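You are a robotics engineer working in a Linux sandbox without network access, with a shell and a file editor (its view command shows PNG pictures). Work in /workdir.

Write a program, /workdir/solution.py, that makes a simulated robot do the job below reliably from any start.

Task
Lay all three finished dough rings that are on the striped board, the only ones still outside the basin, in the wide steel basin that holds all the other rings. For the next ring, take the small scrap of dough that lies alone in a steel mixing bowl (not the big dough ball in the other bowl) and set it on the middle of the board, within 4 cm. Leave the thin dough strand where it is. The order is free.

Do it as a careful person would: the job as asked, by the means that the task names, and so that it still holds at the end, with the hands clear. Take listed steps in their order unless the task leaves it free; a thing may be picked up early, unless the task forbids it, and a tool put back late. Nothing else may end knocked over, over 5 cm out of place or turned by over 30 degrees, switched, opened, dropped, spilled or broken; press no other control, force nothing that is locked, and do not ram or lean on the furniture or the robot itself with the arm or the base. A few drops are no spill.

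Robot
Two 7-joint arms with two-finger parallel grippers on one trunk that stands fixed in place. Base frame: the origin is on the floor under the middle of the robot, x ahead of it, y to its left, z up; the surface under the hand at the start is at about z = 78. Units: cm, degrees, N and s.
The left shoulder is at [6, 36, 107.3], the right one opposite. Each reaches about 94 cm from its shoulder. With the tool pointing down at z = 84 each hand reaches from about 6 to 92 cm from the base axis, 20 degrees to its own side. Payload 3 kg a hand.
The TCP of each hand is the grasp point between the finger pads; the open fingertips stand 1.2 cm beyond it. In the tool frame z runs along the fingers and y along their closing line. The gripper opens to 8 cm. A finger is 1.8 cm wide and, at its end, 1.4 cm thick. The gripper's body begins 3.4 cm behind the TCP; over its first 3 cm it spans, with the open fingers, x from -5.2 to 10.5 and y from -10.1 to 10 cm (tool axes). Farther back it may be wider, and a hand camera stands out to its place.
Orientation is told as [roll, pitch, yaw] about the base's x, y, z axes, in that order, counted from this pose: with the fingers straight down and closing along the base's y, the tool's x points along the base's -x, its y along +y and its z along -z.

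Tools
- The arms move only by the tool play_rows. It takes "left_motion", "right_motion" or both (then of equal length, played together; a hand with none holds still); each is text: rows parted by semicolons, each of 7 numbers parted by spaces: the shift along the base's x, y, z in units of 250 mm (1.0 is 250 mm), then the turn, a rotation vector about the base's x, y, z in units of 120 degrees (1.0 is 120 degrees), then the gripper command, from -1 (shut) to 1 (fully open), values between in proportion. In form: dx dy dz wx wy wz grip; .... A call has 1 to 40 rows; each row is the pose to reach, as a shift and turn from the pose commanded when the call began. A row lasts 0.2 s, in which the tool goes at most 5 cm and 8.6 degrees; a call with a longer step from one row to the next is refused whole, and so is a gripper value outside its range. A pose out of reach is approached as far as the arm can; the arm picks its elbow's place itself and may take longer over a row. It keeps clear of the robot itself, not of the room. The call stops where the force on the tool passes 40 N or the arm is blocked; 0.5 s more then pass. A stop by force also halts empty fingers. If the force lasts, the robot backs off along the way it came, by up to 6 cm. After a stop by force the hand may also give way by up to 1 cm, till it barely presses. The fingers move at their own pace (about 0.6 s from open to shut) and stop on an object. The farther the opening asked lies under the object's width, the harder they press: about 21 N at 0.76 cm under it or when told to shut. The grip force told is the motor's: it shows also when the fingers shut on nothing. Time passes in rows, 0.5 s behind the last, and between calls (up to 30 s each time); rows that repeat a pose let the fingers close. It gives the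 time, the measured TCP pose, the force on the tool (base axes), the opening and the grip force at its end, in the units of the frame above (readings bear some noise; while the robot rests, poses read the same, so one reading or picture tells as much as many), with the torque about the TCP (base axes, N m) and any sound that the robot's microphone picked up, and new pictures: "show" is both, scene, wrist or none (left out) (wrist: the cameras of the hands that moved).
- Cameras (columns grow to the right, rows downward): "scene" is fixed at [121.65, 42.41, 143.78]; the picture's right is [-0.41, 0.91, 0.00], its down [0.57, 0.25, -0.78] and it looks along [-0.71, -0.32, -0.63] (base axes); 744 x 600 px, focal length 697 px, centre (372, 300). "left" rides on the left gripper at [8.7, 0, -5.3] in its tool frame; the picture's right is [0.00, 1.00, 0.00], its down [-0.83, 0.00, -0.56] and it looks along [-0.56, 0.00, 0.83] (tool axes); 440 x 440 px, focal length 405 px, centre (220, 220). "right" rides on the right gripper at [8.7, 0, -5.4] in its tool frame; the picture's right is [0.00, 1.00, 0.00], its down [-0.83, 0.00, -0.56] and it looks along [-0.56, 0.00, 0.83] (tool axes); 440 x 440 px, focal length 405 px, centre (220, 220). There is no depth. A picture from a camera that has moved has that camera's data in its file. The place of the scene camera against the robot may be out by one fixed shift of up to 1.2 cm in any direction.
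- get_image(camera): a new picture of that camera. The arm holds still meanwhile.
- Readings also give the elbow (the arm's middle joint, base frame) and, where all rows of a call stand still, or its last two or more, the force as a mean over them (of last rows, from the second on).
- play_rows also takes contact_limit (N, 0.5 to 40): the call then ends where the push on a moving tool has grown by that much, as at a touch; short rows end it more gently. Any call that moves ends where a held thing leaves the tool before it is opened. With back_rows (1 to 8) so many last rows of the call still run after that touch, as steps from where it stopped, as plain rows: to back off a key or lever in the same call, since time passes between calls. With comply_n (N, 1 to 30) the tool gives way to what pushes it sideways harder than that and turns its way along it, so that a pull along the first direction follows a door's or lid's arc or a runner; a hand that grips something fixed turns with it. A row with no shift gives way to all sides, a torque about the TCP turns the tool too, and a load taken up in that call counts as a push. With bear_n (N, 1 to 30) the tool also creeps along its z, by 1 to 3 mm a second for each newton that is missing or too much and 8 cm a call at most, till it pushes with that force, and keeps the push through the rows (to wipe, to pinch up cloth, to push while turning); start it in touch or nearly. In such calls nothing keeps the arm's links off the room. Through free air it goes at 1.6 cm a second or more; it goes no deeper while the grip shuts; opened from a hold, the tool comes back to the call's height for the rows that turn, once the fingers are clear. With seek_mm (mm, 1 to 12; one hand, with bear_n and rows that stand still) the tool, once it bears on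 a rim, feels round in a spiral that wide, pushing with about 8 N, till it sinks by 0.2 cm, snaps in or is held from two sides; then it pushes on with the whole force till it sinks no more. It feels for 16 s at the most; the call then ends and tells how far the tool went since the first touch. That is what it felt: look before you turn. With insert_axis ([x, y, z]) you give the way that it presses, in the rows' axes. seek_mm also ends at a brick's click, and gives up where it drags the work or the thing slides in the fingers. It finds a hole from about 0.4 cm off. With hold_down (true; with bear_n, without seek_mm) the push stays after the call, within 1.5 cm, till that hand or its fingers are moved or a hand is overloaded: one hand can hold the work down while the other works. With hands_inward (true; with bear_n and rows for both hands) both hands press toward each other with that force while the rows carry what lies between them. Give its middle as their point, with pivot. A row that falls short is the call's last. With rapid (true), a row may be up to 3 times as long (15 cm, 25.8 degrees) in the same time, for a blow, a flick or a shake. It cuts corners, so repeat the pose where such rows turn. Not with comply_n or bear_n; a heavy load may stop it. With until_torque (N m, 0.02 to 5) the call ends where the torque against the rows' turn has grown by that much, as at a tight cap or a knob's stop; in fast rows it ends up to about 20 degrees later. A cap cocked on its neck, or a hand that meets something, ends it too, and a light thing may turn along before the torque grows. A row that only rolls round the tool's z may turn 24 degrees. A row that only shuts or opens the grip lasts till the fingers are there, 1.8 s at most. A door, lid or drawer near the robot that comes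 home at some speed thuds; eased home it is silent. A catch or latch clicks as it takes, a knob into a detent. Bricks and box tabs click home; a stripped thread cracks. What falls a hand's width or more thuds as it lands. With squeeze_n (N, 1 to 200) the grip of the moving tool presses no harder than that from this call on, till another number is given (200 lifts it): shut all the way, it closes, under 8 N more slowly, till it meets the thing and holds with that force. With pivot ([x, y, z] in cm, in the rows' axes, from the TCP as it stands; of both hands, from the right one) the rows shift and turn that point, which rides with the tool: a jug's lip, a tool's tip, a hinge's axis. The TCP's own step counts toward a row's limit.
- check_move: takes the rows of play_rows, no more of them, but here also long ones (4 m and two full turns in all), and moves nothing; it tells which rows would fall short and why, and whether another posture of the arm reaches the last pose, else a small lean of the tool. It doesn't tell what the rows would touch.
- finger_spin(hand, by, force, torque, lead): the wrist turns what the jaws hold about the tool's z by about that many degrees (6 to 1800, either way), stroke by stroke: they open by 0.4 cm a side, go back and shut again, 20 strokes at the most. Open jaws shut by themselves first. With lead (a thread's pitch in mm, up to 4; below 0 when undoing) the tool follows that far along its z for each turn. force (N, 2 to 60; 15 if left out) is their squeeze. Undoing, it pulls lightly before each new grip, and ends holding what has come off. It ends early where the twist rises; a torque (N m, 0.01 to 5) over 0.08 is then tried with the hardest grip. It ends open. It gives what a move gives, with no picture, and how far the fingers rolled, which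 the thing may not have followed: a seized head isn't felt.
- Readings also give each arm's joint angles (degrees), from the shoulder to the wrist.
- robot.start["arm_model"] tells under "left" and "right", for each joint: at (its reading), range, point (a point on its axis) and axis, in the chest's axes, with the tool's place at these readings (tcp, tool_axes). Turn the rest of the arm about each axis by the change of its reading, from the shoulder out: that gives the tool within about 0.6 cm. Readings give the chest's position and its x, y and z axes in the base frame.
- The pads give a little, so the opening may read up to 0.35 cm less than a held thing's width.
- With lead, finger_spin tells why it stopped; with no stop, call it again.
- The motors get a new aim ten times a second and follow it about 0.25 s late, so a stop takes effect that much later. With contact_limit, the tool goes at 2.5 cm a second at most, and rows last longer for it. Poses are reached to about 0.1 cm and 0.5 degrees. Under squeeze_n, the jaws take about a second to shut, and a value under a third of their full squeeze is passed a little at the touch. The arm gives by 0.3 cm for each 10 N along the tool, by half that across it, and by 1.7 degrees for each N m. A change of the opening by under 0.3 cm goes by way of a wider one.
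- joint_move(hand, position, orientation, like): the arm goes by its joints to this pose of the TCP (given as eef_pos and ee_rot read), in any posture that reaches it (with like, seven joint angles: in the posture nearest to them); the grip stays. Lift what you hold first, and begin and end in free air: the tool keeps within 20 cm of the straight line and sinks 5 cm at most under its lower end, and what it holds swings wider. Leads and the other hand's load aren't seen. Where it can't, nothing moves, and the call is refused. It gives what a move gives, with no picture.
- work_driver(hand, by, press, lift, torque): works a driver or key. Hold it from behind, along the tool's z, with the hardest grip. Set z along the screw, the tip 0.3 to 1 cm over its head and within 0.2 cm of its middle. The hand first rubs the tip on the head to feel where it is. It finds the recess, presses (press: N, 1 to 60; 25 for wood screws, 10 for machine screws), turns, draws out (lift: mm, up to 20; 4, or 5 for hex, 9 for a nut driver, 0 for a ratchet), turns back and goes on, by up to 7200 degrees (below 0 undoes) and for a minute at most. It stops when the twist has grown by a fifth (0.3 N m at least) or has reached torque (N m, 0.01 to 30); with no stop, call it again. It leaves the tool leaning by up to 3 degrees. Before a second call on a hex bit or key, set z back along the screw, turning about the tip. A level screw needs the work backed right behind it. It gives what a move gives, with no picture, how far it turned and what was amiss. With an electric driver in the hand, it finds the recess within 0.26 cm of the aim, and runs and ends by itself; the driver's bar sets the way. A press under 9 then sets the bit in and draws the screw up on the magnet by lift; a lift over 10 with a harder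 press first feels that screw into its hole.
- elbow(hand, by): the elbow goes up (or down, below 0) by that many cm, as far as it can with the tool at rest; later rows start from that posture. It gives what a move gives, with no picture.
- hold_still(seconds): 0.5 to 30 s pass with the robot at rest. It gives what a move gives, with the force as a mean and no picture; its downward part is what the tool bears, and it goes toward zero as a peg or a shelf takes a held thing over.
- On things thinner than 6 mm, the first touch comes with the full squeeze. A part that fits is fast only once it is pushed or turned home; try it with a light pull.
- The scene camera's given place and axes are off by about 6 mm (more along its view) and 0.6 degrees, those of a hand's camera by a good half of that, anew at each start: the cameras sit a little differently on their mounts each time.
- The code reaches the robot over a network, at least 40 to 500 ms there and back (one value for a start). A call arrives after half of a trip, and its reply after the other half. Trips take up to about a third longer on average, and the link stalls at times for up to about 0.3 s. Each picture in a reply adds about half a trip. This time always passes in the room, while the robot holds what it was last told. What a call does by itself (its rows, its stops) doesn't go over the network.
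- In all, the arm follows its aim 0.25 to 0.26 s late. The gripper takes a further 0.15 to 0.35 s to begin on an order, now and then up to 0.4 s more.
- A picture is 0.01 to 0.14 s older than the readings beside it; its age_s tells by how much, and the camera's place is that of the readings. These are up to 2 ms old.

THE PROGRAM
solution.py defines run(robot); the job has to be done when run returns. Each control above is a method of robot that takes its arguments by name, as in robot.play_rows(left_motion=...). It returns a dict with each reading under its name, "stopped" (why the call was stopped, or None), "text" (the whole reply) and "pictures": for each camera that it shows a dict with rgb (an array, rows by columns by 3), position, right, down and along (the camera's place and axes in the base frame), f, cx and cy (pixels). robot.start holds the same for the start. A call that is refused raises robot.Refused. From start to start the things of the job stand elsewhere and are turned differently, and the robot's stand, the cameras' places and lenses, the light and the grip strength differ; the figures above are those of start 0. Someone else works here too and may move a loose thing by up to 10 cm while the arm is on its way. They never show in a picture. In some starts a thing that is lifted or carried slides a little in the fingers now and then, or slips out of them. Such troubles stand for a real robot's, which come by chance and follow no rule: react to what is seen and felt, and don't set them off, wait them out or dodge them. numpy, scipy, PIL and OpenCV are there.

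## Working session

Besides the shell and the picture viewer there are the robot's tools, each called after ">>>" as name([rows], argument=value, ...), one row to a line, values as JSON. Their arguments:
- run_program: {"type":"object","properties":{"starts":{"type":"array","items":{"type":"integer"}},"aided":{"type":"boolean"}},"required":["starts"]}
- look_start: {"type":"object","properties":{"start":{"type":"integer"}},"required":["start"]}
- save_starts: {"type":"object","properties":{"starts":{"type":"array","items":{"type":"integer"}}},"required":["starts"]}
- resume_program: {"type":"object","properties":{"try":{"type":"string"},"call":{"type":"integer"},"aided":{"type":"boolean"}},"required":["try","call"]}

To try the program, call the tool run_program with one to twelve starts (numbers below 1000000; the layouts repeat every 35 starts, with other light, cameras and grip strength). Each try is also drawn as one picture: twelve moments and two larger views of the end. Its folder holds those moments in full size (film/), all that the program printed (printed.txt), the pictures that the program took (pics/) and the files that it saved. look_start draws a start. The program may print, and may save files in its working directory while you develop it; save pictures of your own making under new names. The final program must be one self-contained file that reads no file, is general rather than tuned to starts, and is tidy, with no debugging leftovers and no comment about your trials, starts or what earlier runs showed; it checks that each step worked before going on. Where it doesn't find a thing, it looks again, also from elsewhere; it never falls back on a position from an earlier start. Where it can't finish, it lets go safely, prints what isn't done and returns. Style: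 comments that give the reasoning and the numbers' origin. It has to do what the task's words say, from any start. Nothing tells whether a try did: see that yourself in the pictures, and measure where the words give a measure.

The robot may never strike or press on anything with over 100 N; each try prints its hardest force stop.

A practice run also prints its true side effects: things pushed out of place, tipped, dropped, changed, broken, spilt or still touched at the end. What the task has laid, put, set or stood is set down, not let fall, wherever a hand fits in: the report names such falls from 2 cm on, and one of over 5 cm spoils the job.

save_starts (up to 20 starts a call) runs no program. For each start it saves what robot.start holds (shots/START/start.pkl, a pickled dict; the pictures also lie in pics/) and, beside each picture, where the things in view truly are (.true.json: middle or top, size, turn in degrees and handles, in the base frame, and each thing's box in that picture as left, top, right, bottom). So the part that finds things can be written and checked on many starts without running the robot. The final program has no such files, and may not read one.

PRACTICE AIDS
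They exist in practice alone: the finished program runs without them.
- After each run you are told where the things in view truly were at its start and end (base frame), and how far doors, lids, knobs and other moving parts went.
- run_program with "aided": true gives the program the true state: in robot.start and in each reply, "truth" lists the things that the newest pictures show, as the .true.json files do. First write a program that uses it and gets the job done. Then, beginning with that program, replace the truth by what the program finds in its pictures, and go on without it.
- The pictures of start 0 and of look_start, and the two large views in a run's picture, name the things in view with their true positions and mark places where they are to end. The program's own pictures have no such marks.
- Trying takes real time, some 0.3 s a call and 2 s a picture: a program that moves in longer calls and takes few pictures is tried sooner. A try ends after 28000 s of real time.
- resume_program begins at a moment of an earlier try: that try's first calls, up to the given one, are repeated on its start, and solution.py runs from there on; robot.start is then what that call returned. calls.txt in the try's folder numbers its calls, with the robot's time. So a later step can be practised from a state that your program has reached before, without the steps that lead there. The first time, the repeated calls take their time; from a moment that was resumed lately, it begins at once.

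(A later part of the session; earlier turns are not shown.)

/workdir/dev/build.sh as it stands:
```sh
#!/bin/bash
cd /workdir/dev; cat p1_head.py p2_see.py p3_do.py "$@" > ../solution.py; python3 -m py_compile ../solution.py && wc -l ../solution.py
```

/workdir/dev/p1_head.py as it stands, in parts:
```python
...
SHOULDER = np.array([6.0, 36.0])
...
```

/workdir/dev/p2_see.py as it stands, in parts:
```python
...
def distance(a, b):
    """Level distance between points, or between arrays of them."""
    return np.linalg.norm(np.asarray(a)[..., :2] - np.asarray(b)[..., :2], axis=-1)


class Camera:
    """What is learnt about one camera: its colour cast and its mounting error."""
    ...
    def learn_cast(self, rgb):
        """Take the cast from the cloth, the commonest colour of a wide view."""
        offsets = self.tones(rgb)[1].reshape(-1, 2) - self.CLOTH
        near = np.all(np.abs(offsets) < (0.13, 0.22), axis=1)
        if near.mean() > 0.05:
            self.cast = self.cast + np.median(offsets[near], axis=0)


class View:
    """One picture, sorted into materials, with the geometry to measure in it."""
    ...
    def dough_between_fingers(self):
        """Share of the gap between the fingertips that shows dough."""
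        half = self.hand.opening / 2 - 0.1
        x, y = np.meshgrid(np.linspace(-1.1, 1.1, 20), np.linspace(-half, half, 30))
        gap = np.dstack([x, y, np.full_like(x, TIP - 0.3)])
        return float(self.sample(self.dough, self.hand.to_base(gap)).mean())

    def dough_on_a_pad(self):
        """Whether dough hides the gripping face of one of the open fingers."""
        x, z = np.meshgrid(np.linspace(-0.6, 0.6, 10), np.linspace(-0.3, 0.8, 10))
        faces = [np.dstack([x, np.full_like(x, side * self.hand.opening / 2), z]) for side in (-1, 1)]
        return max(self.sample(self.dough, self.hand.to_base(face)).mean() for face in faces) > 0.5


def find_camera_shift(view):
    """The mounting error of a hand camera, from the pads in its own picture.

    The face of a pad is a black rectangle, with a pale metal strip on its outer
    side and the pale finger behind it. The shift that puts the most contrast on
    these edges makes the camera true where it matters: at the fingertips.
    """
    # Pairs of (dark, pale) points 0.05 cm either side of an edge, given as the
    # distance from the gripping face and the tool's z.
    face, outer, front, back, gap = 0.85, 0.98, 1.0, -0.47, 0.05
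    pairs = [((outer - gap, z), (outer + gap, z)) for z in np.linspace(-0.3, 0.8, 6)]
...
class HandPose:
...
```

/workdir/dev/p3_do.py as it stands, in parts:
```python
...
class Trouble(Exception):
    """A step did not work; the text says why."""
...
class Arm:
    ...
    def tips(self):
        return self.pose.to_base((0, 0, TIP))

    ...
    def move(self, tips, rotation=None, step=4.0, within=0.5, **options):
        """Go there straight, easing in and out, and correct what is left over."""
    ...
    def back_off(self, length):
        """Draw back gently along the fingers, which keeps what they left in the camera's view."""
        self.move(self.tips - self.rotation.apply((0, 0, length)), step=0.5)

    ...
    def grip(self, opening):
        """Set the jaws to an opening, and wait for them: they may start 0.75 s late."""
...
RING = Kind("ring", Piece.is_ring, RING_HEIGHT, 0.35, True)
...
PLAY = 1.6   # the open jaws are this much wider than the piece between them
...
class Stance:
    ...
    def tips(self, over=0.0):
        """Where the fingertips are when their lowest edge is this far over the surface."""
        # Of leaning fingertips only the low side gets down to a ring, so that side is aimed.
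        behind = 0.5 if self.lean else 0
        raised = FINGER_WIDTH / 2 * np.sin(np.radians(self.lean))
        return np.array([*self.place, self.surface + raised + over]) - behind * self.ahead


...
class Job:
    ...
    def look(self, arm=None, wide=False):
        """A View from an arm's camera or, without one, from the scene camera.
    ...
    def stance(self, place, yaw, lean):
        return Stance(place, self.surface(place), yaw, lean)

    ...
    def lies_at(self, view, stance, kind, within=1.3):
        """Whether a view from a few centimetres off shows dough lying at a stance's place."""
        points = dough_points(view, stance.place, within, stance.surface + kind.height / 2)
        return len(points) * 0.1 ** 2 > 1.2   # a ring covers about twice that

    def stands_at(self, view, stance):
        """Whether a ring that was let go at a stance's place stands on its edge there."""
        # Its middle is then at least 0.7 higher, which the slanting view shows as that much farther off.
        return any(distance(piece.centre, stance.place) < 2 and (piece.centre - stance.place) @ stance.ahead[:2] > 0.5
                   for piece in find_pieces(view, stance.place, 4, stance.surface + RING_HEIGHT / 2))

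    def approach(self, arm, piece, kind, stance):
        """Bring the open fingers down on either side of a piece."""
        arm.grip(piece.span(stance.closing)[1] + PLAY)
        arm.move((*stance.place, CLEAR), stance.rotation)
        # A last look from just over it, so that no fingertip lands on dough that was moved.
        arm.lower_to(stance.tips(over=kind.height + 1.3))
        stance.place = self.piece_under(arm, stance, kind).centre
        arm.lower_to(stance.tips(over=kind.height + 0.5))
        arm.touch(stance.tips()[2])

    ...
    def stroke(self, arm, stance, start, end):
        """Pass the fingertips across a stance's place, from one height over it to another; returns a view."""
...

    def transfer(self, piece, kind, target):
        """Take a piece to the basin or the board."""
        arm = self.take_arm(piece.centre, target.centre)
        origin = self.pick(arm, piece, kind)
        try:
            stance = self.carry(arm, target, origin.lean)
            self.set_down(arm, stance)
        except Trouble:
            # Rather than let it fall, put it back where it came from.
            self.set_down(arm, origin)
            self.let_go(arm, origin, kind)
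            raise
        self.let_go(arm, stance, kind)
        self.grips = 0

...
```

```bash
cd /workdir/dev; diff p3_do_v2.txt p3_do.py; diff p2_see_v2.txt p2_see.py; ls ../runs | tail -30
```

```text
21a22
>         self.fouled = False        # dough is stuck to one of its pads
150a152,156
>     @property
>     def ahead(self):
>         """The level direction away from the hand's camera."""
>         return attitude(self.yaw).apply((-1, 0, 0))
> 
154c160
<         aside = attitude(self.yaw).apply((0.5 if self.lean else 0, 0, 0))
---
>         behind = 0.5 if self.lean else 0
156c162
<         return np.array([*self.place, self.surface + raised + over]) + aside
---
>         return np.array([*self.place, self.surface + raised + over]) - behind * self.ahead
306,307c312,314
<         """The arm that reaches all the places most easily; the other one is parked."""
<         arm, other = sorted(self.arms, key=lambda arm: distance(places, SHOULDER * arm.mirror[:2]).max())
---
>         """The clean arm that reaches all the places most easily; the other one is parked."""
>         arm, other = sorted(self.arms,
>                             key=lambda arm: (arm.fouled, distance(places, SHOULDER * arm.mirror[:2]).max()))
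383c390
<     def lies_at(self, view, stance, kind):
---
>     def lies_at(self, view, stance, kind, within=1.3):
385c392
<         points = dough_points(view, stance.place, 1.3, stance.surface + kind.height / 2)
---
>         points = dough_points(view, stance.place, within, stance.surface + kind.height / 2)
387a395,400
>     def stands_at(self, view, stance):
>         """Whether a ring that was let go at a stance's place stands on its edge there."""
>         # Its middle is then at least 0.7 higher, which the slanting view shows as that much farther off.
>         return any(distance(piece.centre, stance.place) < 2 and (piece.centre - stance.place) @ stance.ahead[:2] > 0.5
>                    for piece in find_pieces(view, stance.place, 4, stance.surface + RING_HEIGHT / 2))
> 
448a462,471
>         stance.surface += arm.tips[2] - stance.tips()[2]
> 
>     def stroke(self, arm, stance, start, end):
>         """Pass the fingertips across a stance's place, from one height over it to another; returns a view."""
>         arm.move(stance.tips(over=3.0) - 2.5 * stance.ahead, step=1.0)
>         arm.lower_to(stance.tips(over=start) - 2.5 * stance.ahead)
>         arm.move(stance.tips(over=end) + 2.0 * stance.ahead, step=0.4, contact_limit=4)
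>         # From this far off, what still hangs from a finger is seen well beyond the place.
>         arm.back_off(4.0)
>         return self.look(arm)
451c474
<         """Release the piece that was set down and see that it stays there."""
---
>         """Release the piece that was set down and see that it lies there."""
454,463c477,492
<         for _ in range(2):
<             arm.grip(arm.opening + PLAY)
<             arm.back_off(kind.height + 2.5)
<             if self.lies_at(self.look(arm), stance, kind):
<                 return
<             # It clings to a finger: down again, to wipe it off on the surface.
<             arm.lower_to(stance.tips(over=1.2))
<             arm.touch(stance.tips()[2])
<             arm.move(arm.tips + (-FINGER_WIDTH / 2, 0, 0), step=0.2, within=0.2)
<         raise Trouble(f"the {kind.name} did not stay where it was put")
---
>         arm.grip(arm.opening + PLAY)
>         arm.back_off(kind.height + 2.5)
>         view = self.look(arm)
>         laid = self.lies_at(view, stance, kind)
>         if laid and kind is RING and self.stands_at(view, stance):
>             # Dough is tacky: a ring is tipped over by its top, which gives it little to cling to.
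>             arm.grip(1.0)
>             laid = self.lies_at(self.stroke(arm, stance, 1.2, 1.2), stance, kind, within=2.2)
>         if not laid:
>             # One that hangs from a fingertip is laid out behind it by a sinking stroke.
>             arm.grip(max(arm.opening, 4.0))
>             view = self.stroke(arm, stance, 2.6, kind.height + 0.1)
>             if not self.lies_at(view, stance, kind, within=2.2):
>                 # One that lies flat on a pad would not come off without being crushed.
>                 arm.fouled = view.dough_on_a_pad()
>                 raise Trouble(f"the {kind.name} did not stay where it was put")
596c625
<         return undone
---
>         return undone + [f"freeing the {arm.side} hand: dough is stuck to a finger" for arm in self.arms if arm.fouled]
111a112,117
>     def dough_on_a_pad(self):
>         """Whether dough hides the gripping face of one of the open fingers."""
>         x, z = np.meshgrid(np.linspace(-0.6, 0.6, 10), np.linspace(-0.3, 0.8, 10))
>         faces = [np.dstack([x, np.full_like(x, side * self.hand.opening / 2), z]) for side in (-1, 1)]
>         return max(self.sample(self.dough, self.hand.to_base(face)).mean() for face in faces) > 0.5
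> 
021_start31
021_start32
021_start33
021_start34
021_start35
021_start36
022_start30
023_start30
024_start30
024_start34
024_start4
025_start2
025_start30
025_start34
026_start2
027_start2
028_start2
028_start30
029_start2
029_start30
030_start2
030_start30
030_start34
030_start5
030_start6
031_start4
032_start2
032_start30
032_start34
032_start5
```

```bash
cd /workdir; ls runs/021_start30/pics | tail -30; cat runs/021_start30/pics/128_right.json; tail -50 runs/021_start30/calls.txt | cut -c1-200 | head -30; cat dev/wrap.py; cat dev/inj2.py
```

```text
170_right.json
170_right.png
173_left.json
173_left.png
174_scene.json
174_scene.png
176_left.json
176_left.png
177_scene.json
177_scene.png
179_left.json
179_left.png
184_left.json
184_left.png
189_left.json
189_left.png
192_left.json
192_left.png
196_scene.json
196_scene.png
197_left.json
197_left.png
204_left.json
204_left.png
208_left.json
208_left.png
211_left.json
211_left.png
212_scene.json
212_scene.png
{"position": [63.84, -17.48, 87.96], "right": [-0.0073, 1.0, -0.0039], "down": [0.8262, 0.0082, 0.5633], "along": [0.5633, 0.0008, -0.8262], "f": 405.3, "cx": 220.0, "cy": 220.0, "age_s": 0.044}132 252.5 s get_image
133 256.9 s play_rows
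134 257.3 s get_image
135 262.5 s play_rows
136 262.9 s get_image
137 269.0 s play_rows
138 275.0 s play_rows
139 275.3 s get_image
140 280.3 s play_rows
141 280.6 s get_image
142 285.1 s play_rows
143 289.2 s play_rows
144 289.5 s get_image
145 290.8 s get_image
146 295.0 s play_rows
147 295.3 s get_image
148 296.1 s get_image
149 299.1 s play_rows
150 299.4 s get_image
151 300.6 s check_move
152 302.0 s play_rows
153 305.6 s play_rows
154 309.6 s play_rows
155 309.9 s get_image
156 311.4 s play_rows
157 315.7 s play_rows
158 316.7 s play_rows
159 317.0 s get_image
160 323.6 s play_rows
161 327.4 s play_rows


# ---- development wrapper (not part of the final program)
import pickle, traceback, os
def log(*a):
    with open('log.txt','a') as f: print(*a,file=f)
np.set_printoptions(precision=2,suppress=True,linewidth=200)
def _short(x):
    if isinstance(x,Piece): return f'Piece({x.centre} w{x.width:.2f} l{x.length:.2f} a{x.area:.1f} h{int(x.holed)} c{int(x.cut)})'
    if isinstance(x,Vessel): return f'V({"B" if x.profile is BASIN else "b"}{x.centre} f{x.fit:.2f} d{x.dough:.0f})'
    if isinstance(x,Board): return f'Board({x.centre} {x.yaw} f{x.fit:.2f})'
    if isinstance(x,(View,Rotation)): return ''
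    if isinstance(x,Arm): return x.side
    if isinstance(x,Kind): return x.name
    if isinstance(x,Stance): return f'St({x.place} y{x.yaw} l{x.lean})'
    if isinstance(x,(list,tuple)): return '['+' '.join(_short(i) for i in x)+']'
    if isinstance(x,(float,np.floating)): return f'{x:.2f}'
    return str(x)
def _trace(cls,name):
    f=getattr(cls,name)
    def g(self,*a,**k):
        try: r=f(self,*a,**k)
        except Exception as e:
            log(' ',name,_short(a),'RAISED',repr(e)); raise
        log(' ',name,_short(a),'->',_short(r)); return r
    setattr(cls,name,g)
for n in 'pieces has_moved plan_grasp plan_spot lies_at pick rings_added stands_at stroke piece_under set_down let_go next_ring find_scrap search withdraw'.split(): _trace(Job,n)
for c,n in ((View,'dough_between_fingers'),(View,'dough_on_a_pad'),(Vessel,'find_again'),(Board,'find_again'),(Arm,'can_reach'),(Arm,'touch'),(Arm,'grip')): _trace(c,n)
class _Robot:
    def __init__(s,r): s.r=r; s.start=r.start; s.Refused=r.Refused; s.n=0; s.K={}
    def __getattr__(s,name):
        def f(**k):
            r=getattr(s.r,name)(**k); s.n+=1
            if name=='play_rows':
                h='left' if 'left_motion' in k else 'right'
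                log(s.n,h[0],'t',r['clock'],'rows',k[h+'_motion'].count(';')+1,'at',r[h+'_eef_pos'],r[h+'_ee_rot'],'F',r[h+'_contact_force'],'op',r[h+'_opening'],r[h+'_gripper_force'],'STOP '+r['stopped'][:90] if r['stopped'] else '')
            elif name=='get_image': log(s.n,'image',k['camera'])
            return r
        return f
_run=run
def run(robot):
    stock=Job.take_stock
    def ts(self,v): stock(self,v); log('STOCK',_short(self.board),_short(self.vessels),[(c.cast,c.shift) for c in self.cameras.values()])
    Job.take_stock=ts
    try: _run(_Robot(robot))
    except Exception: log(traceback.format_exc()); print(traceback.format_exc()[-600:])

# ---- injection: tilt rings in the jaws, or tip one flat onto a pad
_pg,_carry,_st,_tr=Job.plan_grasp,Job.carry,Job.stands_at,Job.set_down
COUNT=[0]
def plan_grasp(self,arm,view,piece,kind):
    st=_pg(self,arm,view,piece,kind)
    if kind is RING and MODE(self)=='tilt': st.lean=40
    return st
def carry(self,arm,target,lean):
    if target is self.basin:
        lean=0; COUNT[0]+=1
        if MODE(self)=='cling' and COUNT[0]==1:
            p=np.array([*self.basin.centre+(-8,0),TABLE+28]); o=arm.opening
            arm.rise_to(CLEAR); arm.move(p,attitude()); arm.move(p,Rotation.from_euler('x',112,degrees=True)*attitude())
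            arm.grip(o+1.2); arm.move(p,attitude()); arm.grip(o)
    return _carry(self,arm,target,lean)
def stands_at(self,view,stance):
    log('  AFTER',[(round(float((p.centre-stance.place)@stance.ahead[:2]),2),_short(p)) for p in find_pieces(view,stance.place,4,stance.surface+.22) if distance(p.centre,stance.place)<2])
    return _st(self,view,stance)
def MODE(job): return 'cling' if job.board.centre[1]>20 else 'tilt'
Job.plan_grasp,Job.carry,Job.stands_at=plan_grasp,carry,stands_at
```

View /workdir/runs/021_start30/pics/128_right.png

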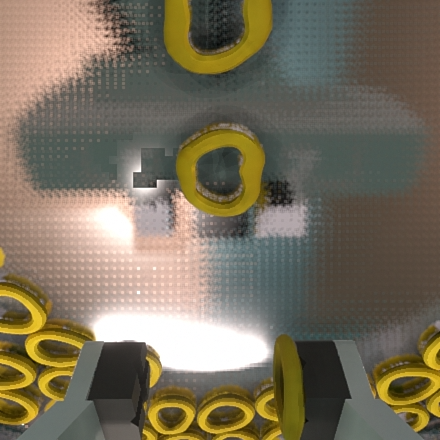

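```bash
cd /workdir; cat > dev/t10.py <<'EOF'
import sys,json,glob,numpy as np
from PIL import Image
src=open('/workdir/dev/p1_head.py').read()+open('/workdir/dev/p2_see.py').read()
exec(src)
def load(f):
    d=json.load(open(f[:-4]+'.json')); d['rgb']=np.array(Image.open(f).convert('RGB')); return d
def hand(p,op,side):
    r,dn,al=map(np.array,(p['right'],p['down'],p['along']))
    y=r; x=-0.83*dn-0.56*al; z=-0.56*dn+0.83*al
    x/=np.linalg.norm(x); z/=np.linalg.norm(z)
    A=np.column_stack([x,y,z])
    return HandPose(np.array(p['position'])-A@np.array([8.7,0,-5.4 if side=='right' else -5.3]),A,op)
D='runs/021_start30/pics/'
fs=sorted(glob.glob(D+'*_right.png'))
print(fs[:3])
cam=Camera(); p=load(fs[0] if '000' not in fs[0] else fs[1]); cam.learn_cast(p['rgb'])
cam.shift=find_camera_shift(View(p,cam,hand(p,4.0,'right'))); print(cam.shift)
for f in fs:
    n=int(f.split('/')[-1][:3])
    if 120<n<135:
        p=load(f)
        print(n,[ (op,View(p,cam,hand(p,op,'right')).dough_on_a_pad()) for op in (3.5,3.7,3.9,4.0,5.3)])
EOF
python3 dev/t10.py; grep -n "stroke\|lies_at\|dough_on\|RAISED" runs/030_*/log.txt runs/031_*/log.txt runs/032_*/log.txt | cut -c1-220
```

```text
['runs/021_start30/pics/000_right.png', 'runs/021_start30/pics/007_right.png', 'runs/021_start30/pics/012_right.png']
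[ 0.0025 -0.045  -0.2   ]
124 [(3.5, np.False_), (3.7, np.False_), (3.9, np.False_), (4.0, np.False_), (5.3, np.False_)]
128 [(3.5, np.True_), (3.7, np.True_), (3.9, np.True_), (4.0, np.False_), (5.3, np.False_)]
runs/032_start2/log.txt:48:  pick [right Piece([48.95  6.98] w2.40 l2.72 a3.5 h1 c0) ring] RAISED Trouble('the ring did not come up with the hand')
runs/032_start2/log.txt:82:  lies_at [ St([49.05  6.97] y-30 l40) ring] -> False
runs/032_start2/log.txt:106:  lies_at [ St([ 68.62 -22.62] y0 l0) ring] -> True
runs/032_start2/log.txt:116:  stroke [right St([ 68.62 -22.62] y0 l0) 1.20 1.20] -> 
runs/032_start2/log.txt:117:  lies_at [ St([ 68.62 -22.62] y0 l0) ring] -> True
runs/032_start2/log.txt:150:  lies_at [ St([41.99  4.03] y40 l40) ring] -> False
runs/032_start2/log.txt:173:  lies_at [ St([ 66.12 -22.62] y0 l0) ring] -> True
runs/032_start2/log.txt:211:  lies_at [ St([38.01  9.02] y50 l40) ring] -> False
runs/032_start2/log.txt:232:  lies_at [ St([ 68.62 -17.62] y0 l0) ring] -> True
runs/032_start2/log.txt:284:  pick [left Piece([71.92 18.06] w2.64 l3.64 a6.6 h0 c0) scrap] RAISED Trouble('the scrap did not come up with the hand')
runs/032_start2/log.txt:325:  lies_at [ St([71.65 17.94] y-70 l0) scrap] -> False
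runs/032_start2/log.txt:345:  lies_at [ St([43.83 12.71] y0 l0) scrap] -> True
runs/032_start30/log.txt:46:  pick [right Piece([48.96 12.15] w2.35 l2.60 a3.3 h1 c0) ring] RAISED Trouble('the ring did not come up with the hand')
runs/032_start30/log.txt:80:  pick [right Piece([48.96 12.16] w2.34 l2.64 a3.3 h1 c0) ring] RAISED Trouble('the ring did not come up with the hand')
runs/032_start30/log.txt:114:  pick [right Piece([48.96 12.17] w2.31 l2.62 a3.3 h1 c0) ring] RAISED Trouble('the ring did not come up with the hand')
runs/032_start30/log.txt:169:  lies_at [ St([48.94 11.99] y-40 l40) ring] -> False
runs/032_start30/log.txt:193:  lies_at [ St([ 68.62 -17.5 ] y0 l0) ring] -> True
runs/032_start30/log.txt:203:  stroke [right St([ 68.62 -17.5 ] y0 l0) 1.20 1.20] -> 
runs/032_start30/log.txt:204:  lies_at [ St([ 68.62 -17.5 ] y0 l0) ring] -> True
runs/032_start30/log.txt:237:  lies_at [ St([41.99  9.04] y30 l40) ring] -> False
runs/032_start30/log.txt:259:  lies_at [ St([ 65.62 -17.5 ] y0 l0) ring] -> False
runs/032_start30/log.txt:267:  stroke [right St([ 65.62 -17.5 ] y0 l0) 2.60 0.55] -> 
runs/032_start30/log.txt:268:  lies_at [ St([ 65.62 -17.5 ] y0 l0) ring] -> False
runs/032_start30/log.txt:269:  dough_on_a_pad [] -> False
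runs/032_start30/log.txt:270:  let_go [right St([ 65.62 -17.5 ] y0 l0) ring] RAISED Trouble('the ring did not stay where it was put')
runs/032_start30/log.txt:308:  lies_at [ St([38.9  14.08] y50 l40) ring] -> True
runs/032_start30/log.txt:309:  pick [right Piece([37.96 14.04] w2.25 l2.61 a3.2 h1 c0) ring] RAISED Trouble('the ring did not come up with the hand')
runs/032_start30/log.txt:347:  lies_at [ St([37.92 14.08] y40 l40) ring] -> False
runs/032_start30/log.txt:368:  lies_at [ St([ 65.62 -17.5 ] y0 l0) ring] -> True
runs/032_start30/log.txt:378:  stroke [right St([ 65.62 -17.5 ] y0 l0) 1.20 1.20] -> 
runs/032_start30/log.txt:379:  lies_at [ St([ 65.62 -17.5 ] y0 l0) ring] -> True
runs/032_start30/log.txt:451:  lies_at [ St([71.45 23.21] y-70 l0) scrap] -> False
runs/032_start30/log.txt:474:  lies_at [ St([43.75 18.  ] y0 l0) scrap] -> True
runs/032_start34/log.txt:38:  touch [80.18] RAISED Trouble('the fingertips did not find the surface at its height')
runs/032_start34/log.txt:39:  pick [right Piece([48.82 12.02] w2.35 l2.64 a3.3 h1 c0) ring] RAISED Trouble('the fingertips did not find the surface at its height')
runs/032_start34/log.txt:73:  pick [right Piece([48.76 12.04] w2.35 l2.62 a3.4 h1 c0) ring] RAISED Trouble('the ring did not come up with the hand')
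runs/032_start34/log.txt:108:  pick [right Piece([48.79 12.01] w2.25 l2.62 a3.3 h1 c0) ring] RAISED Trouble('the ring did not come up with the hand')
runs/032_start34/log.txt:162:  lies_at [ St([48.98 11.99] y-30 l40) ring] -> False
runs/032_start34/log.txt:182:  lies_at [ St([ 68.5  -17.62] y0 l0) ring] -> True
runs/032_start34/log.txt:216:  lies_at [ St([41.96  8.97] y50 l40) ring] -> False
runs/032_start34/log.txt:239:  lies_at [ St([ 65.5  -17.62] y0 l0) ring] -> True
runs/032_start34/log.txt:275:  lies_at [ St([37.97 13.97] y50 l40) ring] -> False
runs/032_start34/log.txt:298:  lies_at [ St([ 73.   -17.62] y0 l0) ring] -> True
runs/032_start34/log.txt:308:  stroke [right St([ 73.   -17.62] y0 l0) 1.20 1.20] -> 
runs/032_start34/log.txt:309:  lies_at [ St([ 73.   -17.62] y0 l0) ring] -> True
runs/032_start34/log.txt:357:  lies_at [ St([71.6  23.13] y-70 l0) scrap] -> False
runs/032_start34/log.txt:379:  lies_at [ St([43.54 17.83] y0 l0) scrap] -> True
runs/032_start5/log.txt:47:  lies_at [ St([48.92 17.09] y-40 l0) ring] -> False
runs/032_start5/log.txt:70:  let_go [right St([ 68.62 -12.88] y0 l0) ring] RAISED Trouble('the ring slipped out on the way')
runs/032_start5/log.txt:106:  pick [right Piece([42.08 13.76] w2.32 l2.52 a2.9 h1 c0) ring] RAISED Trouble('the ring did not come up with the hand')
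runs/032_start5/log.txt:142:  lies_at [ St([38.02 18.88] y40 l0) ring] -> False
runs/032_start5/log.txt:164:  lies_at [ St([ 68.62 -12.88] y0 l0) ring] -> True
runs/032_start5/log.txt:199:  lies_at [ St([41.98 14.09] y-50 l0) ring] -> False
runs/032_start5/log.txt:221:  lies_at [ St([ 65.12 -12.88] y0 l0) ring] -> True
runs/032_start5/log.txt:295:  lies_at [ St([71.25 28.03] y-70 l0) scrap] -> False
runs/032_start5/log.txt:316:  lies_at [ St([43.62 22.75] y0 l0) scrap] -> True
```

```bash
cd /workdir; cat dev/sheet.py; sed -n 183,206p runs/032_start30/log.txt | cut -c1-170; echo ...; sed -n 250,272p runs/032_start30/log.txt | cut -c1-170; ls runs/032_start30/pics | grep png | tr '\n' ' '
```

```text
import sys,glob,cv2,numpy as np,os
d=sys.argv[1]; pat=sys.argv[2] if len(sys.argv)>2 else 'left,right'; n=int(sys.argv[3]) if len(sys.argv)>3 else 6; sz=int(sys.argv[4]) if len(sys.argv)>4 else 300
lo=int(sys.argv[5]) if len(sys.argv)>5 else 1; hi=int(sys.argv[6]) if len(sys.argv)>6 else 9999
fs=sorted(f for f in glob.glob(d+'/pics/*.png') if any(p in os.path.basename(f) for p in pat.split(',')) and lo<=int(os.path.basename(f).split('_')[0])<=hi)
ims=[]
for f in fs:
    im=cv2.imread(f); im=cv2.resize(im,(sz,int(sz*im.shape[0]/im.shape[1])),interpolation=cv2.INTER_AREA); im=cv2.copyMakeBorder(im,0,sz-im.shape[0],0,0,0) if 'left' in pat or 'right' in pat else im
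    cv2.putText(im,os.path.basename(f)[:-4],(3,14),0,0.5,(0,0,255),1); ims.append(im)
while len(ims)%n: ims.append(ims[0]*0)
cv2.imwrite('/workdir/dev/t.png',np.vstack([np.hstack(ims[i:i+n]) for i in range(0,len(ims),n)]))
110 r t 194.9 rows 1 at [68.56, -17.56, 79.66] [-0.4, 0.2, 0.3] F [-0.2, 0.7, 0.3] op 1.99 0.1 
111 r t 195.9 rows 1 at [68.55, -17.55, 79.75] [-0.4, 0.2, 0.3] F [-0.1, -0.5, -0.4] op 1.99 0.1 
  touch [78.40] -> None
  set_down [right St([ 68.62 -17.5 ] y0 l0)] -> None
112 image right
  dough_between_fingers [] -> 0.41
113 r t 198.2 rows 3 at [68.56, -17.55, 79.76] [-0.4, 0.2, 0.3] F [0.4, -0.6, -0.7] op 3.58 0.0 
  grip [3.65] -> None
114 r t 200.8 rows 9 at [68.68, -17.5, 82.71] [-0.4, 0.2, 0.3] F [-0.6, 0.0, -0.4] op 3.58 0.1 
115 image right
  lies_at [ St([ 68.62 -17.5 ] y0 l0) ring] -> True
  AFTER [(0.81, 'Piece([ 69.44 -17.5 ] w2.05 l2.43 a2.8 h1 c0)')]
  stands_at [ St([ 68.62 -17.5 ] y0 l0)] -> True
116 r t 203.1 rows 3 at [68.67, -17.51, 82.69] [-0.4, 0.2, 0.3] F [0.4, 0.2, 0.4] op 1.02 0.1 
  grip [1.00] -> None
117 r t 204.7 rows 4 at [66.03, -17.38, 82.72] [-0.4, 0.2, 0.3] F [1.0, -0.7, -0.3] op 1.02 0.0 
118 r t 206.3 rows 3 at [66.16, -17.51, 80.93] [-0.5, 0.3, 0.3] F [-0.1, 0.1, 0.7] op 1.02 0.0 
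119 r t 210.5 rows 17 at [70.53, -17.66, 81.08] [-0.4, 0.2, 0.3] F [1.1, -0.3, 0.0] op 1.02 0.0 
120 r t 213.9 rows 13 at [70.64, -17.49, 84.94] [-0.4, 0.2, 0.3] F [-0.1, 0.7, 0.0] op 1.02 0.1 
121 image right
  stroke [right St([ 68.62 -17.5 ] y0 l0) 1.20 1.20] -> 
  lies_at [ St([ 68.62 -17.5 ] y0 l0) ring] -> True
  let_go [right St([ 68.62 -17.5 ] y0 l0) ring] -> None
122 r t 215.6 rows 2 at [70.57, -17.45, 89.76] [-0.5, 0.2, 0.3] F [0.2, 0.3, -0.5] op 1.02 0.1 
...
149 r t 265.9 rows 1 at [65.55, -17.4, 79.73] [-0.2, 0.1, 0.2] F [0.6, 0.0, 0.2] op 2.23 0.0 
  touch [78.40] -> None
  set_down [right St([ 65.62 -17.5 ] y0 l0)] -> None
150 image right
  dough_between_fingers [] -> 0.20
151 r t 268.2 rows 3 at [65.55, -17.41, 79.73] [-0.2, 0.1, 0.2] F [-0.4, -1.2, 0.2] op 3.8 0.1 
  grip [3.82] -> None
152 r t 270.8 rows 9 at [65.63, -17.36, 82.67] [-0.2, 0.1, 0.2] F [-0.5, -0.9, -0.2] op 3.8 0.0 
153 image right
  lies_at [ St([ 65.62 -17.5 ] y0 l0) ring] -> False
154 r t 273.4 rows 3 at [65.64, -17.35, 82.67] [-0.2, 0.1, 0.2] F [0.5, -0.3, -0.3] op 4.0 0.0 
  grip [4.00] -> None
155 r t 275.0 rows 4 at [63.16, -17.56, 82.75] [-0.2, 0.1, 0.2] F [-0.8, -1.1, 0.1] op 4.0 0.1 
156 r t 276.0 rows 1 at [63.11, -17.48, 82.29] [-0.2, 0.1, 0.2] F [0.1, 0.3, -0.6] op 4.0 0.0 
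157 r t 280.6 rows 19 at [67.74, -17.45, 80.25] [-0.2, 0.1, 0.2] F [-0.7, 0.1, -0.5] op 4.0 0.0 
158 r t 283.8 rows 12 at [67.77, -17.52, 84.25] [-0.2, 0.1, 0.2] F [0.0, -0.5, -0.6] op 4.0 0.1 
159 image right
  stroke [right St([ 65.62 -17.5 ] y0 l0) 2.60 0.55] -> 
  lies_at [ St([ 65.62 -17.5 ] y0 l0) ring] -> False
  dough_on_a_pad [] -> False
  let_go [right St([ 65.62 -17.5 ] y0 l0) ring] RAISED Trouble('the ring did not stay where it was put')
160 r t 285.9 rows 3 at [67.77, -17.52, 84.24] [-0.2, 0.1, 0.2] F [0.2, 0.3, -1.3] op 4.0 0.0 
  grip [4.00] -> None
000_left.png 000_right.png 000_scene.png 006_left.png 007_right.png 008_scene.png 012_right.png 013_scene.png 015_right.png 016_scene.png 018_right.png 025_right.png 029_right.png 033_right.png 039_right.png 040_scene.png 042_right.png 049_right.png 053_right.png 057_right.png 063_right.png 064_scene.png 066_right.png 073_right.png 077_right.png 081_right.png 093_left.png 094_right.png 095_scene.png 098_right.png 099_scene.png 101_right.png 102_scene.png 104_right.png 111_right.png 117_right.png 120_right.png 125_scene.png 126_right.png 134_right.png 137_right.png 144_right.png 148_right.png 149_scene.png 151_right.png 157_right.png 162_right.png 165_right.png 169_scene.png 170_right.png 176_right.png 180_right.png 187_right.png 191_right.png 192_scene.png 194_right.png 199_right.png 207_right.png 211_right.png 216_right.png 217_scene.png 219_right.png 225_right.png 231_right.png 236_right.png 239_scene.png 240_right.png 245_right.png 248_right.png 255_right.png 258_right.png 259_scene.png 261_right.png 262_scene.png 265_left.png 267_left.png 269_left.png 273_right.png 275_right.png 278_left.png 279_scene.png 281_left.png 282_scene.png 284_left.png 289_left.png 294_left.png 298_left.png 301_scene.png 302_left.png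 309_left.png 312_left.png 315_left.png 316_scene.png 
```

```bash
cd /workdir; python3 dev/sheet.py runs/032_start30 right 5 330 130 256
```

```text
(no output)
```

View /workdir/dev/t.png

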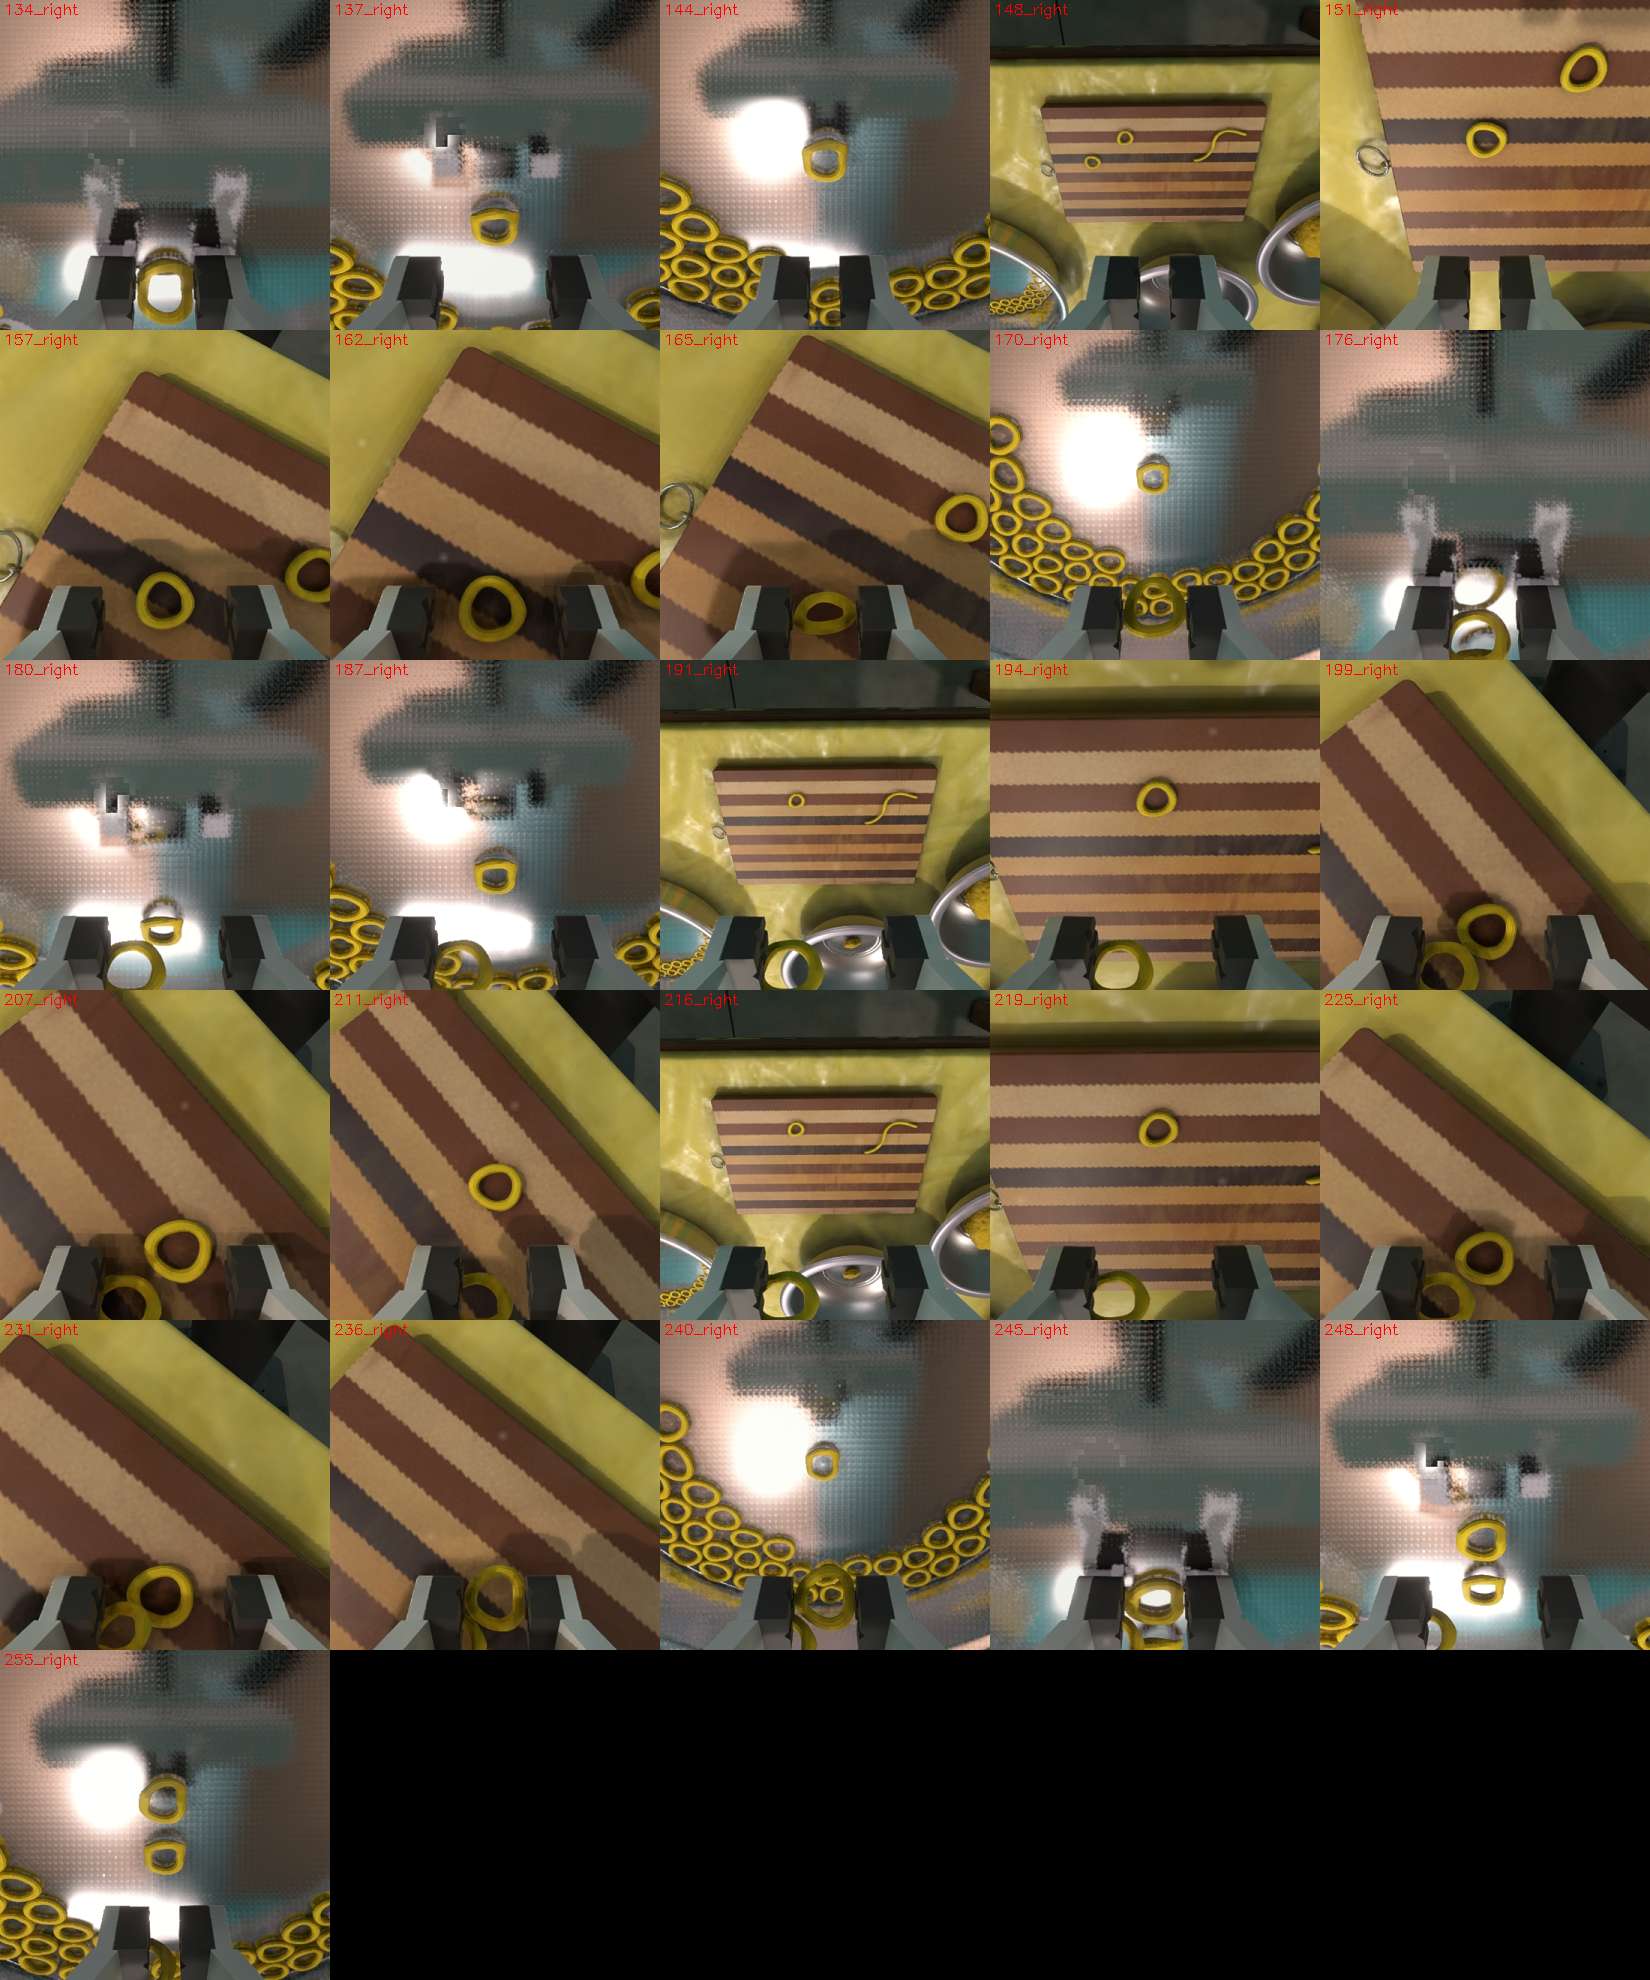

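```bash
cd /workdir/dev; cp p3_do.py p3_do_v3.txt; cp p2_see.py p2_see_v3.txt
python3 - <<'EOF'
import re
s=open('p3_do.py').read()
s=s.replace("        self.fouled = False        # dough is stuck to one of its pads\n","")
s=s.replace('''        """The clean arm that reaches all the places most easily; the other one is parked."""
        arm, other = sorted(self.arms,
                            key=lambda arm: (arm.fouled, distance(places, SHOULDER * arm.mirror[:2]).max()))
''','''        """The arm that reaches all the places most easily; the other one is parked."""
        arm, other = sorted(self.arms, key=lambda arm: distance(places, SHOULDER * arm.mirror[:2]).max())
''')
a=s.index("    def stands_at("); b=s.index("    def approach(")
s=s[:a]+s[b:]
a=s.index("    def stroke("); b=s.index("    def transfer(")
s=s[:a]+'''    def stroke_off(self, arm, stance, kind):
        """Lay out a piece that hangs from a fingertip by a sinking stroke; returns whether it lies there."""
        # It starts a ring's length up and ends just over a lying piece, so that none is crushed.
        arm.move(stance.tips(over=2.6) - 2.5 * stance.ahead, step=1.0)
        arm.move(stance.tips(over=kind.height + 0.1) + 2.0 * stance.ahead, step=0.4, contact_limit=4)
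        # From this far off, what still hangs from a finger is seen well beyond the place.
        arm.back_off(4.0)
        return self.lies_at(self.look(arm), stance, kind, within=2.2)

    def let_go(self, arm, stance, kind):
        """Release the piece that was set down and see that it lies there: dough is tacky."""
        if self.look(arm).dough_between_fingers() < 0.12:
            raise Trouble(f"the {kind.name} slipped out on the way")
        arm.grip(arm.opening + PLAY)
        arm.back_off(kind.height + 2.5)
        if not (self.lies_at(self.look(arm), stance, kind) or self.stroke_off(arm, stance, kind)):
            raise Trouble(f"the {kind.name} did not stay where it was put")

'''+s[b:]
s=s.replace('''        return undone + [f"freeing the {arm.side} hand: dough is stuck to a finger" for arm in self.arms if arm.fouled]''','''        return undone''')
open('p3_do.py','w').write(s)
s=open('p2_see.py').read()
a=s.index("\n    def dough_on_a_pad("); b=s.index("\n\ndef find_camera_shift")
s=s[:a]+s[b:]
open('p2_see.py','w').write(s)
s=open('wrap.py').read()
s=s.replace("stands_at stroke ","stroke_off ").replace("(View,'dough_on_a_pad'),","")
open('wrap.py','w').write(s)
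EOF
diff p2_see.py p2_see_v2.txt; diff p3_do_v2.txt p3_do.py
cat > inj3.py <<'EOF'

# ---- injection: open the jaws in the air, 2.6 over the basin's floor, so that a ring may hang on
_lg=Job.let_go
def let_go(self,arm,stance,kind):
    if kind is RING and stance.surface<79:
        arm.back_off(2.6)
        arm.grip(arm.opening+PLAY); self.look(arm)
        arm.back_off(0.6)
        if not (self.lies_at(self.look(arm),stance,kind) or self.stroke_off(arm,stance,kind)):
            raise Trouble('hangs on')
    else: _lg(self,arm,stance,kind)
Job.let_go=let_go
Job.set_the_scrap=lambda self: True
EOF
./build.sh wrap.py inj3.py
```

```text
150a151,155
>     @property
>     def ahead(self):
>         """The level direction away from the hand's camera."""
>         return attitude(self.yaw).apply((-1, 0, 0))
> 
154c159
<         aside = attitude(self.yaw).apply((0.5 if self.lean else 0, 0, 0))
---
>         behind = 0.5 if self.lean else 0
156c161
<         return np.array([*self.place, self.surface + raised + over]) + aside
---
>         return np.array([*self.place, self.surface + raised + over]) - behind * self.ahead
383c388
<     def lies_at(self, view, stance, kind):
---
>     def lies_at(self, view, stance, kind, within=1.3):
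385c390
<         points = dough_points(view, stance.place, 1.3, stance.surface + kind.height / 2)
---
>         points = dough_points(view, stance.place, within, stance.surface + kind.height / 2)
448a454,463
>         stance.surface += arm.tips[2] - stance.tips()[2]
> 
>     def stroke_off(self, arm, stance, kind):
>         """Lay out a piece that hangs from a fingertip by a sinking stroke; returns whether it lies there."""
>         # It starts a ring's length up and ends just over a lying piece, so that none is crushed.
>         arm.move(stance.tips(over=2.6) - 2.5 * stance.ahead, step=1.0)
>         arm.move(stance.tips(over=kind.height + 0.1) + 2.0 * stance.ahead, step=0.4, contact_limit=4)
>         # From this far off, what still hangs from a finger is seen well beyond the place.
>         arm.back_off(4.0)
>         return self.lies_at(self.look(arm), stance, kind, within=2.2)
451c466
<         """Release the piece that was set down and see that it stays there."""
---
>         """Release the piece that was set down and see that it lies there: dough is tacky."""
454,463c469,472
<         for _ in range(2):
<             arm.grip(arm.opening + PLAY)
<             arm.back_off(kind.height + 2.5)
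<             if self.lies_at(self.look(arm), stance, kind):
<                 return
<             # It clings to a finger: down again, to wipe it off on the surface.
<             arm.lower_to(stance.tips(over=1.2))
<             arm.touch(stance.tips()[2])
<             arm.move(arm.tips + (-FINGER_WIDTH / 2, 0, 0), step=0.2, within=0.2)
<         raise Trouble(f"the {kind.name} did not stay where it was put")
---
>         arm.grip(arm.opening + PLAY)
>         arm.back_off(kind.height + 2.5)
>         if not (self.lies_at(self.look(arm), stance, kind) or self.stroke_off(arm, stance, kind)):
>             raise Trouble(f"the {kind.name} did not stay where it was put")
1047 ../solution.py
```

>>> run_program(starts=[2,5,30,34], aided=true)

```text
start 2: the program ran to its end; ended at 222 s after 138 calls; force stops 0; side effects: none; picture: runs/033_start2/film.png
truly, at the start (base frame, cm): dough scrap middle [71.2, 18.1, 79.2]; striped board top [44.0, 13.0, 79.6], turned 90.0 degrees; dough ring middle [42.0, 4.0, 79.8]; basin top [68.7, -22.5, 78.4], turned 90.0 degrees; dough ring middle [49.0, 7.0, 79.8]; dough ring middle [38.0, 9.0, 79.8]; steel mixing bowl middle [71.0, 18.0, 82.1], turned 90.0 degrees; steel mixing bowl middle [56.0, 42.5, 82.1], turned 90.0 degrees; hanging ring middle [44.3, -3.5, 78.5], turned to -0.4 degrees (shut -1.0, open 100.0); wide steel basin middle [68.7, -22.5, 82.0], turned 90.0 degrees; dough ball middle [56.5, 42.0, 80.5]; striped board middle [44.0, 12.7, 78.8], turned 90.0 degrees; dough ring middle [67.7, -8.6, 78.6]; dough ring middle [68.8, -10.9, 78.6]; dough ring middle [66.7, -31.4, 78.6]; dough strand middle [38.9, 22.0, 79.8]
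truly, at the end (base frame, cm): dough scrap middle [71.2, 18.1, 79.2]; striped board top [44.0, 13.0, 79.6], turned 90.0 degrees; dough ring middle [64.8, -22.6, 78.6]; basin top [68.7, -22.5, 78.4], turned 90.0 degrees; dough ring middle [68.8, -22.6, 78.6]; dough ring middle [72.8, -22.8, 78.6]; wide steel basin middle [52.5, -59.8, 82.0], turned 90.0 degrees
truly, parts that move: hanging ring turns from -1 (shut) to 100 (open) degrees: -0.4 at the start, -0.4 to -0.2 on the way, -0.4 at the end
Done: three rings laid in the basin, and the scrap set on the middle of the board.

start 5: the program ran to its end; ended at 209 s after 114 calls; force stops 0; side effects: none; picture: runs/033_start5/film.png
truly, at the start (base frame, cm): dough scrap middle [71.2, 28.1, 79.2]; striped board top [44.0, 23.0, 79.6], turned 90.0 degrees; dough ring middle [42.0, 14.0, 79.8]; basin top [68.7, -12.5, 78.4], turned 90.0 degrees; dough ring middle [49.0, 17.0, 79.8]; dough ring middle [38.0, 19.0, 79.8]; dough strand middle [38.9, 32.0, 79.8]; striped board middle [44.0, 22.7, 78.8], turned 90.0 degrees; wide steel basin middle [68.7, -12.5, 82.0], turned 90.0 degrees; steel mixing bowl middle [56.0, 52.5, 82.1], turned 90.0 degrees; dough ring middle [66.7, -21.4, 78.6]; dough ring middle [66.1, -23.8, 78.6]; dough ball middle [56.5, 52.0, 80.5]; dough ring middle [66.6, -26.3, 78.6]; dough ring middle [69.4, -21.8, 78.6]; dough ring middle [68.6, -24.2, 78.6]
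truly, at the end (base frame, cm): dough scrap middle [71.2, 28.1, 79.2]; striped board top [44.0, 23.0, 79.6], turned 90.0 degrees; dough ring middle [64.9, -12.7, 78.6]; basin top [68.7, -12.5, 78.4], turned 90.0 degrees; dough ring middle [68.8, -12.9, 78.6]; dough ring middle [73.0, -12.7, 78.6]
truly, parts that move: hanging ring turns from -1 (shut) to 100 (open) degrees: -0.4 at the start, -0.4 to -0.2 on the way, -0.4 at the end
Done: three rings laid in the basin, and the scrap set on the middle of the board.

start 30: the program ran to its end; ended at 212 s after 118 calls; force stops 0; side effects: none; picture: runs/033_start30/film.png
truly, at the start (base frame, cm): dough scrap middle [71.2, 23.1, 79.2]; striped board top [44.0, 18.0, 79.6], turned 90.0 degrees; dough ring middle [42.0, 9.0, 79.8]; basin top [68.7, -17.5, 78.4], turned 90.0 degrees; dough ring middle [49.0, 12.0, 79.8]; dough ring middle [38.0, 14.0, 79.8]; wide steel basin middle [68.7, -17.5, 82.0], turned 90.0 degrees; steel mixing bowl middle [56.0, 47.5, 82.1], turned 90.0 degrees; dough ring middle [66.7, -26.4, 78.6]; dough ring middle [66.1, -28.8, 78.6]; dough ball middle [56.5, 47.0, 80.5]; hanging ring middle [44.3, 1.5, 78.5], turned to -0.4 degrees (shut -1.0, open 100.0); dough ring middle [66.6, -31.3, 78.6]; dough ring middle [69.4, -26.8, 78.6]; dough ring middle [68.6, -29.2, 78.6]; dough strand middle [38.9, 27.0, 79.8]
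truly, at the end (base frame, cm): dough scrap middle [71.2, 23.1, 79.2]; striped board top [44.0, 18.0, 79.6], turned 90.0 degrees; dough ring middle [65.3, -17.2, 78.6]; basin top [68.7, -17.5, 78.4], turned 90.0 degrees; dough ring middle [69.0, -17.7, 78.6]; dough ring middle [72.7, -17.4, 78.6]
truly, parts that move: hanging ring turns from -1 (shut) to 100 (open) degrees: -0.4 at the start, -0.4 to -0.2 on the way, -0.4 at the end
Done: three rings laid in the basin, and the scrap set on the middle of the board.

start 34: the program ran to its end; ended at 234 s after 138 calls; force stops 0; side effects: none; picture: runs/033_start34/film.png
truly, at the start (base frame, cm): dough scrap middle [71.2, 23.1, 79.2]; striped board top [44.0, 18.0, 79.6], turned 90.0 degrees; dough ring middle [42.0, 9.0, 79.8]; basin top [68.7, -17.5, 78.4], turned 90.0 degrees; dough ring middle [49.0, 12.0, 79.8]; dough ring middle [38.0, 14.0, 79.8]; steel mixing bowl middle [71.0, 23.0, 82.1], turned 90.0 degrees; steel mixing bowl middle [56.0, 47.5, 82.1], turned 90.0 degrees; wide steel basin middle [68.7, -17.5, 82.0], turned 90.0 degrees; dough ball middle [56.5, 47.0, 80.5]; striped board middle [44.0, 17.7, 78.8], turned 90.0 degrees; dough ring middle [66.7, -26.4, 78.6]; dough ring middle [66.1, -28.8, 78.6]; dough ring middle [69.4, -26.8, 78.6]; dough ring middle [66.6, -31.3, 78.6]; dough ring middle [68.6, -29.2, 78.6]
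truly, at the end (base frame, cm): dough scrap middle [71.2, 23.1, 79.2]; striped board top [44.0, 18.0, 79.6], turned 90.0 degrees; dough ring middle [72.4, -20.4, 78.6]; basin top [68.7, -17.5, 78.4], turned 90.0 degrees; dough ring middle [68.5, -16.7, 78.6]; dough ring middle [63.9, -14.2, 78.7]
truly, parts that move: hanging ring turns from -1 (shut) to 100 (open) degrees: -0.4 at the start, -0.4 to -0.2 on the way, -0.4 at the end
Not done: the rings: 1 of 3 were set down in the basin; no other is to be seen outside it
```

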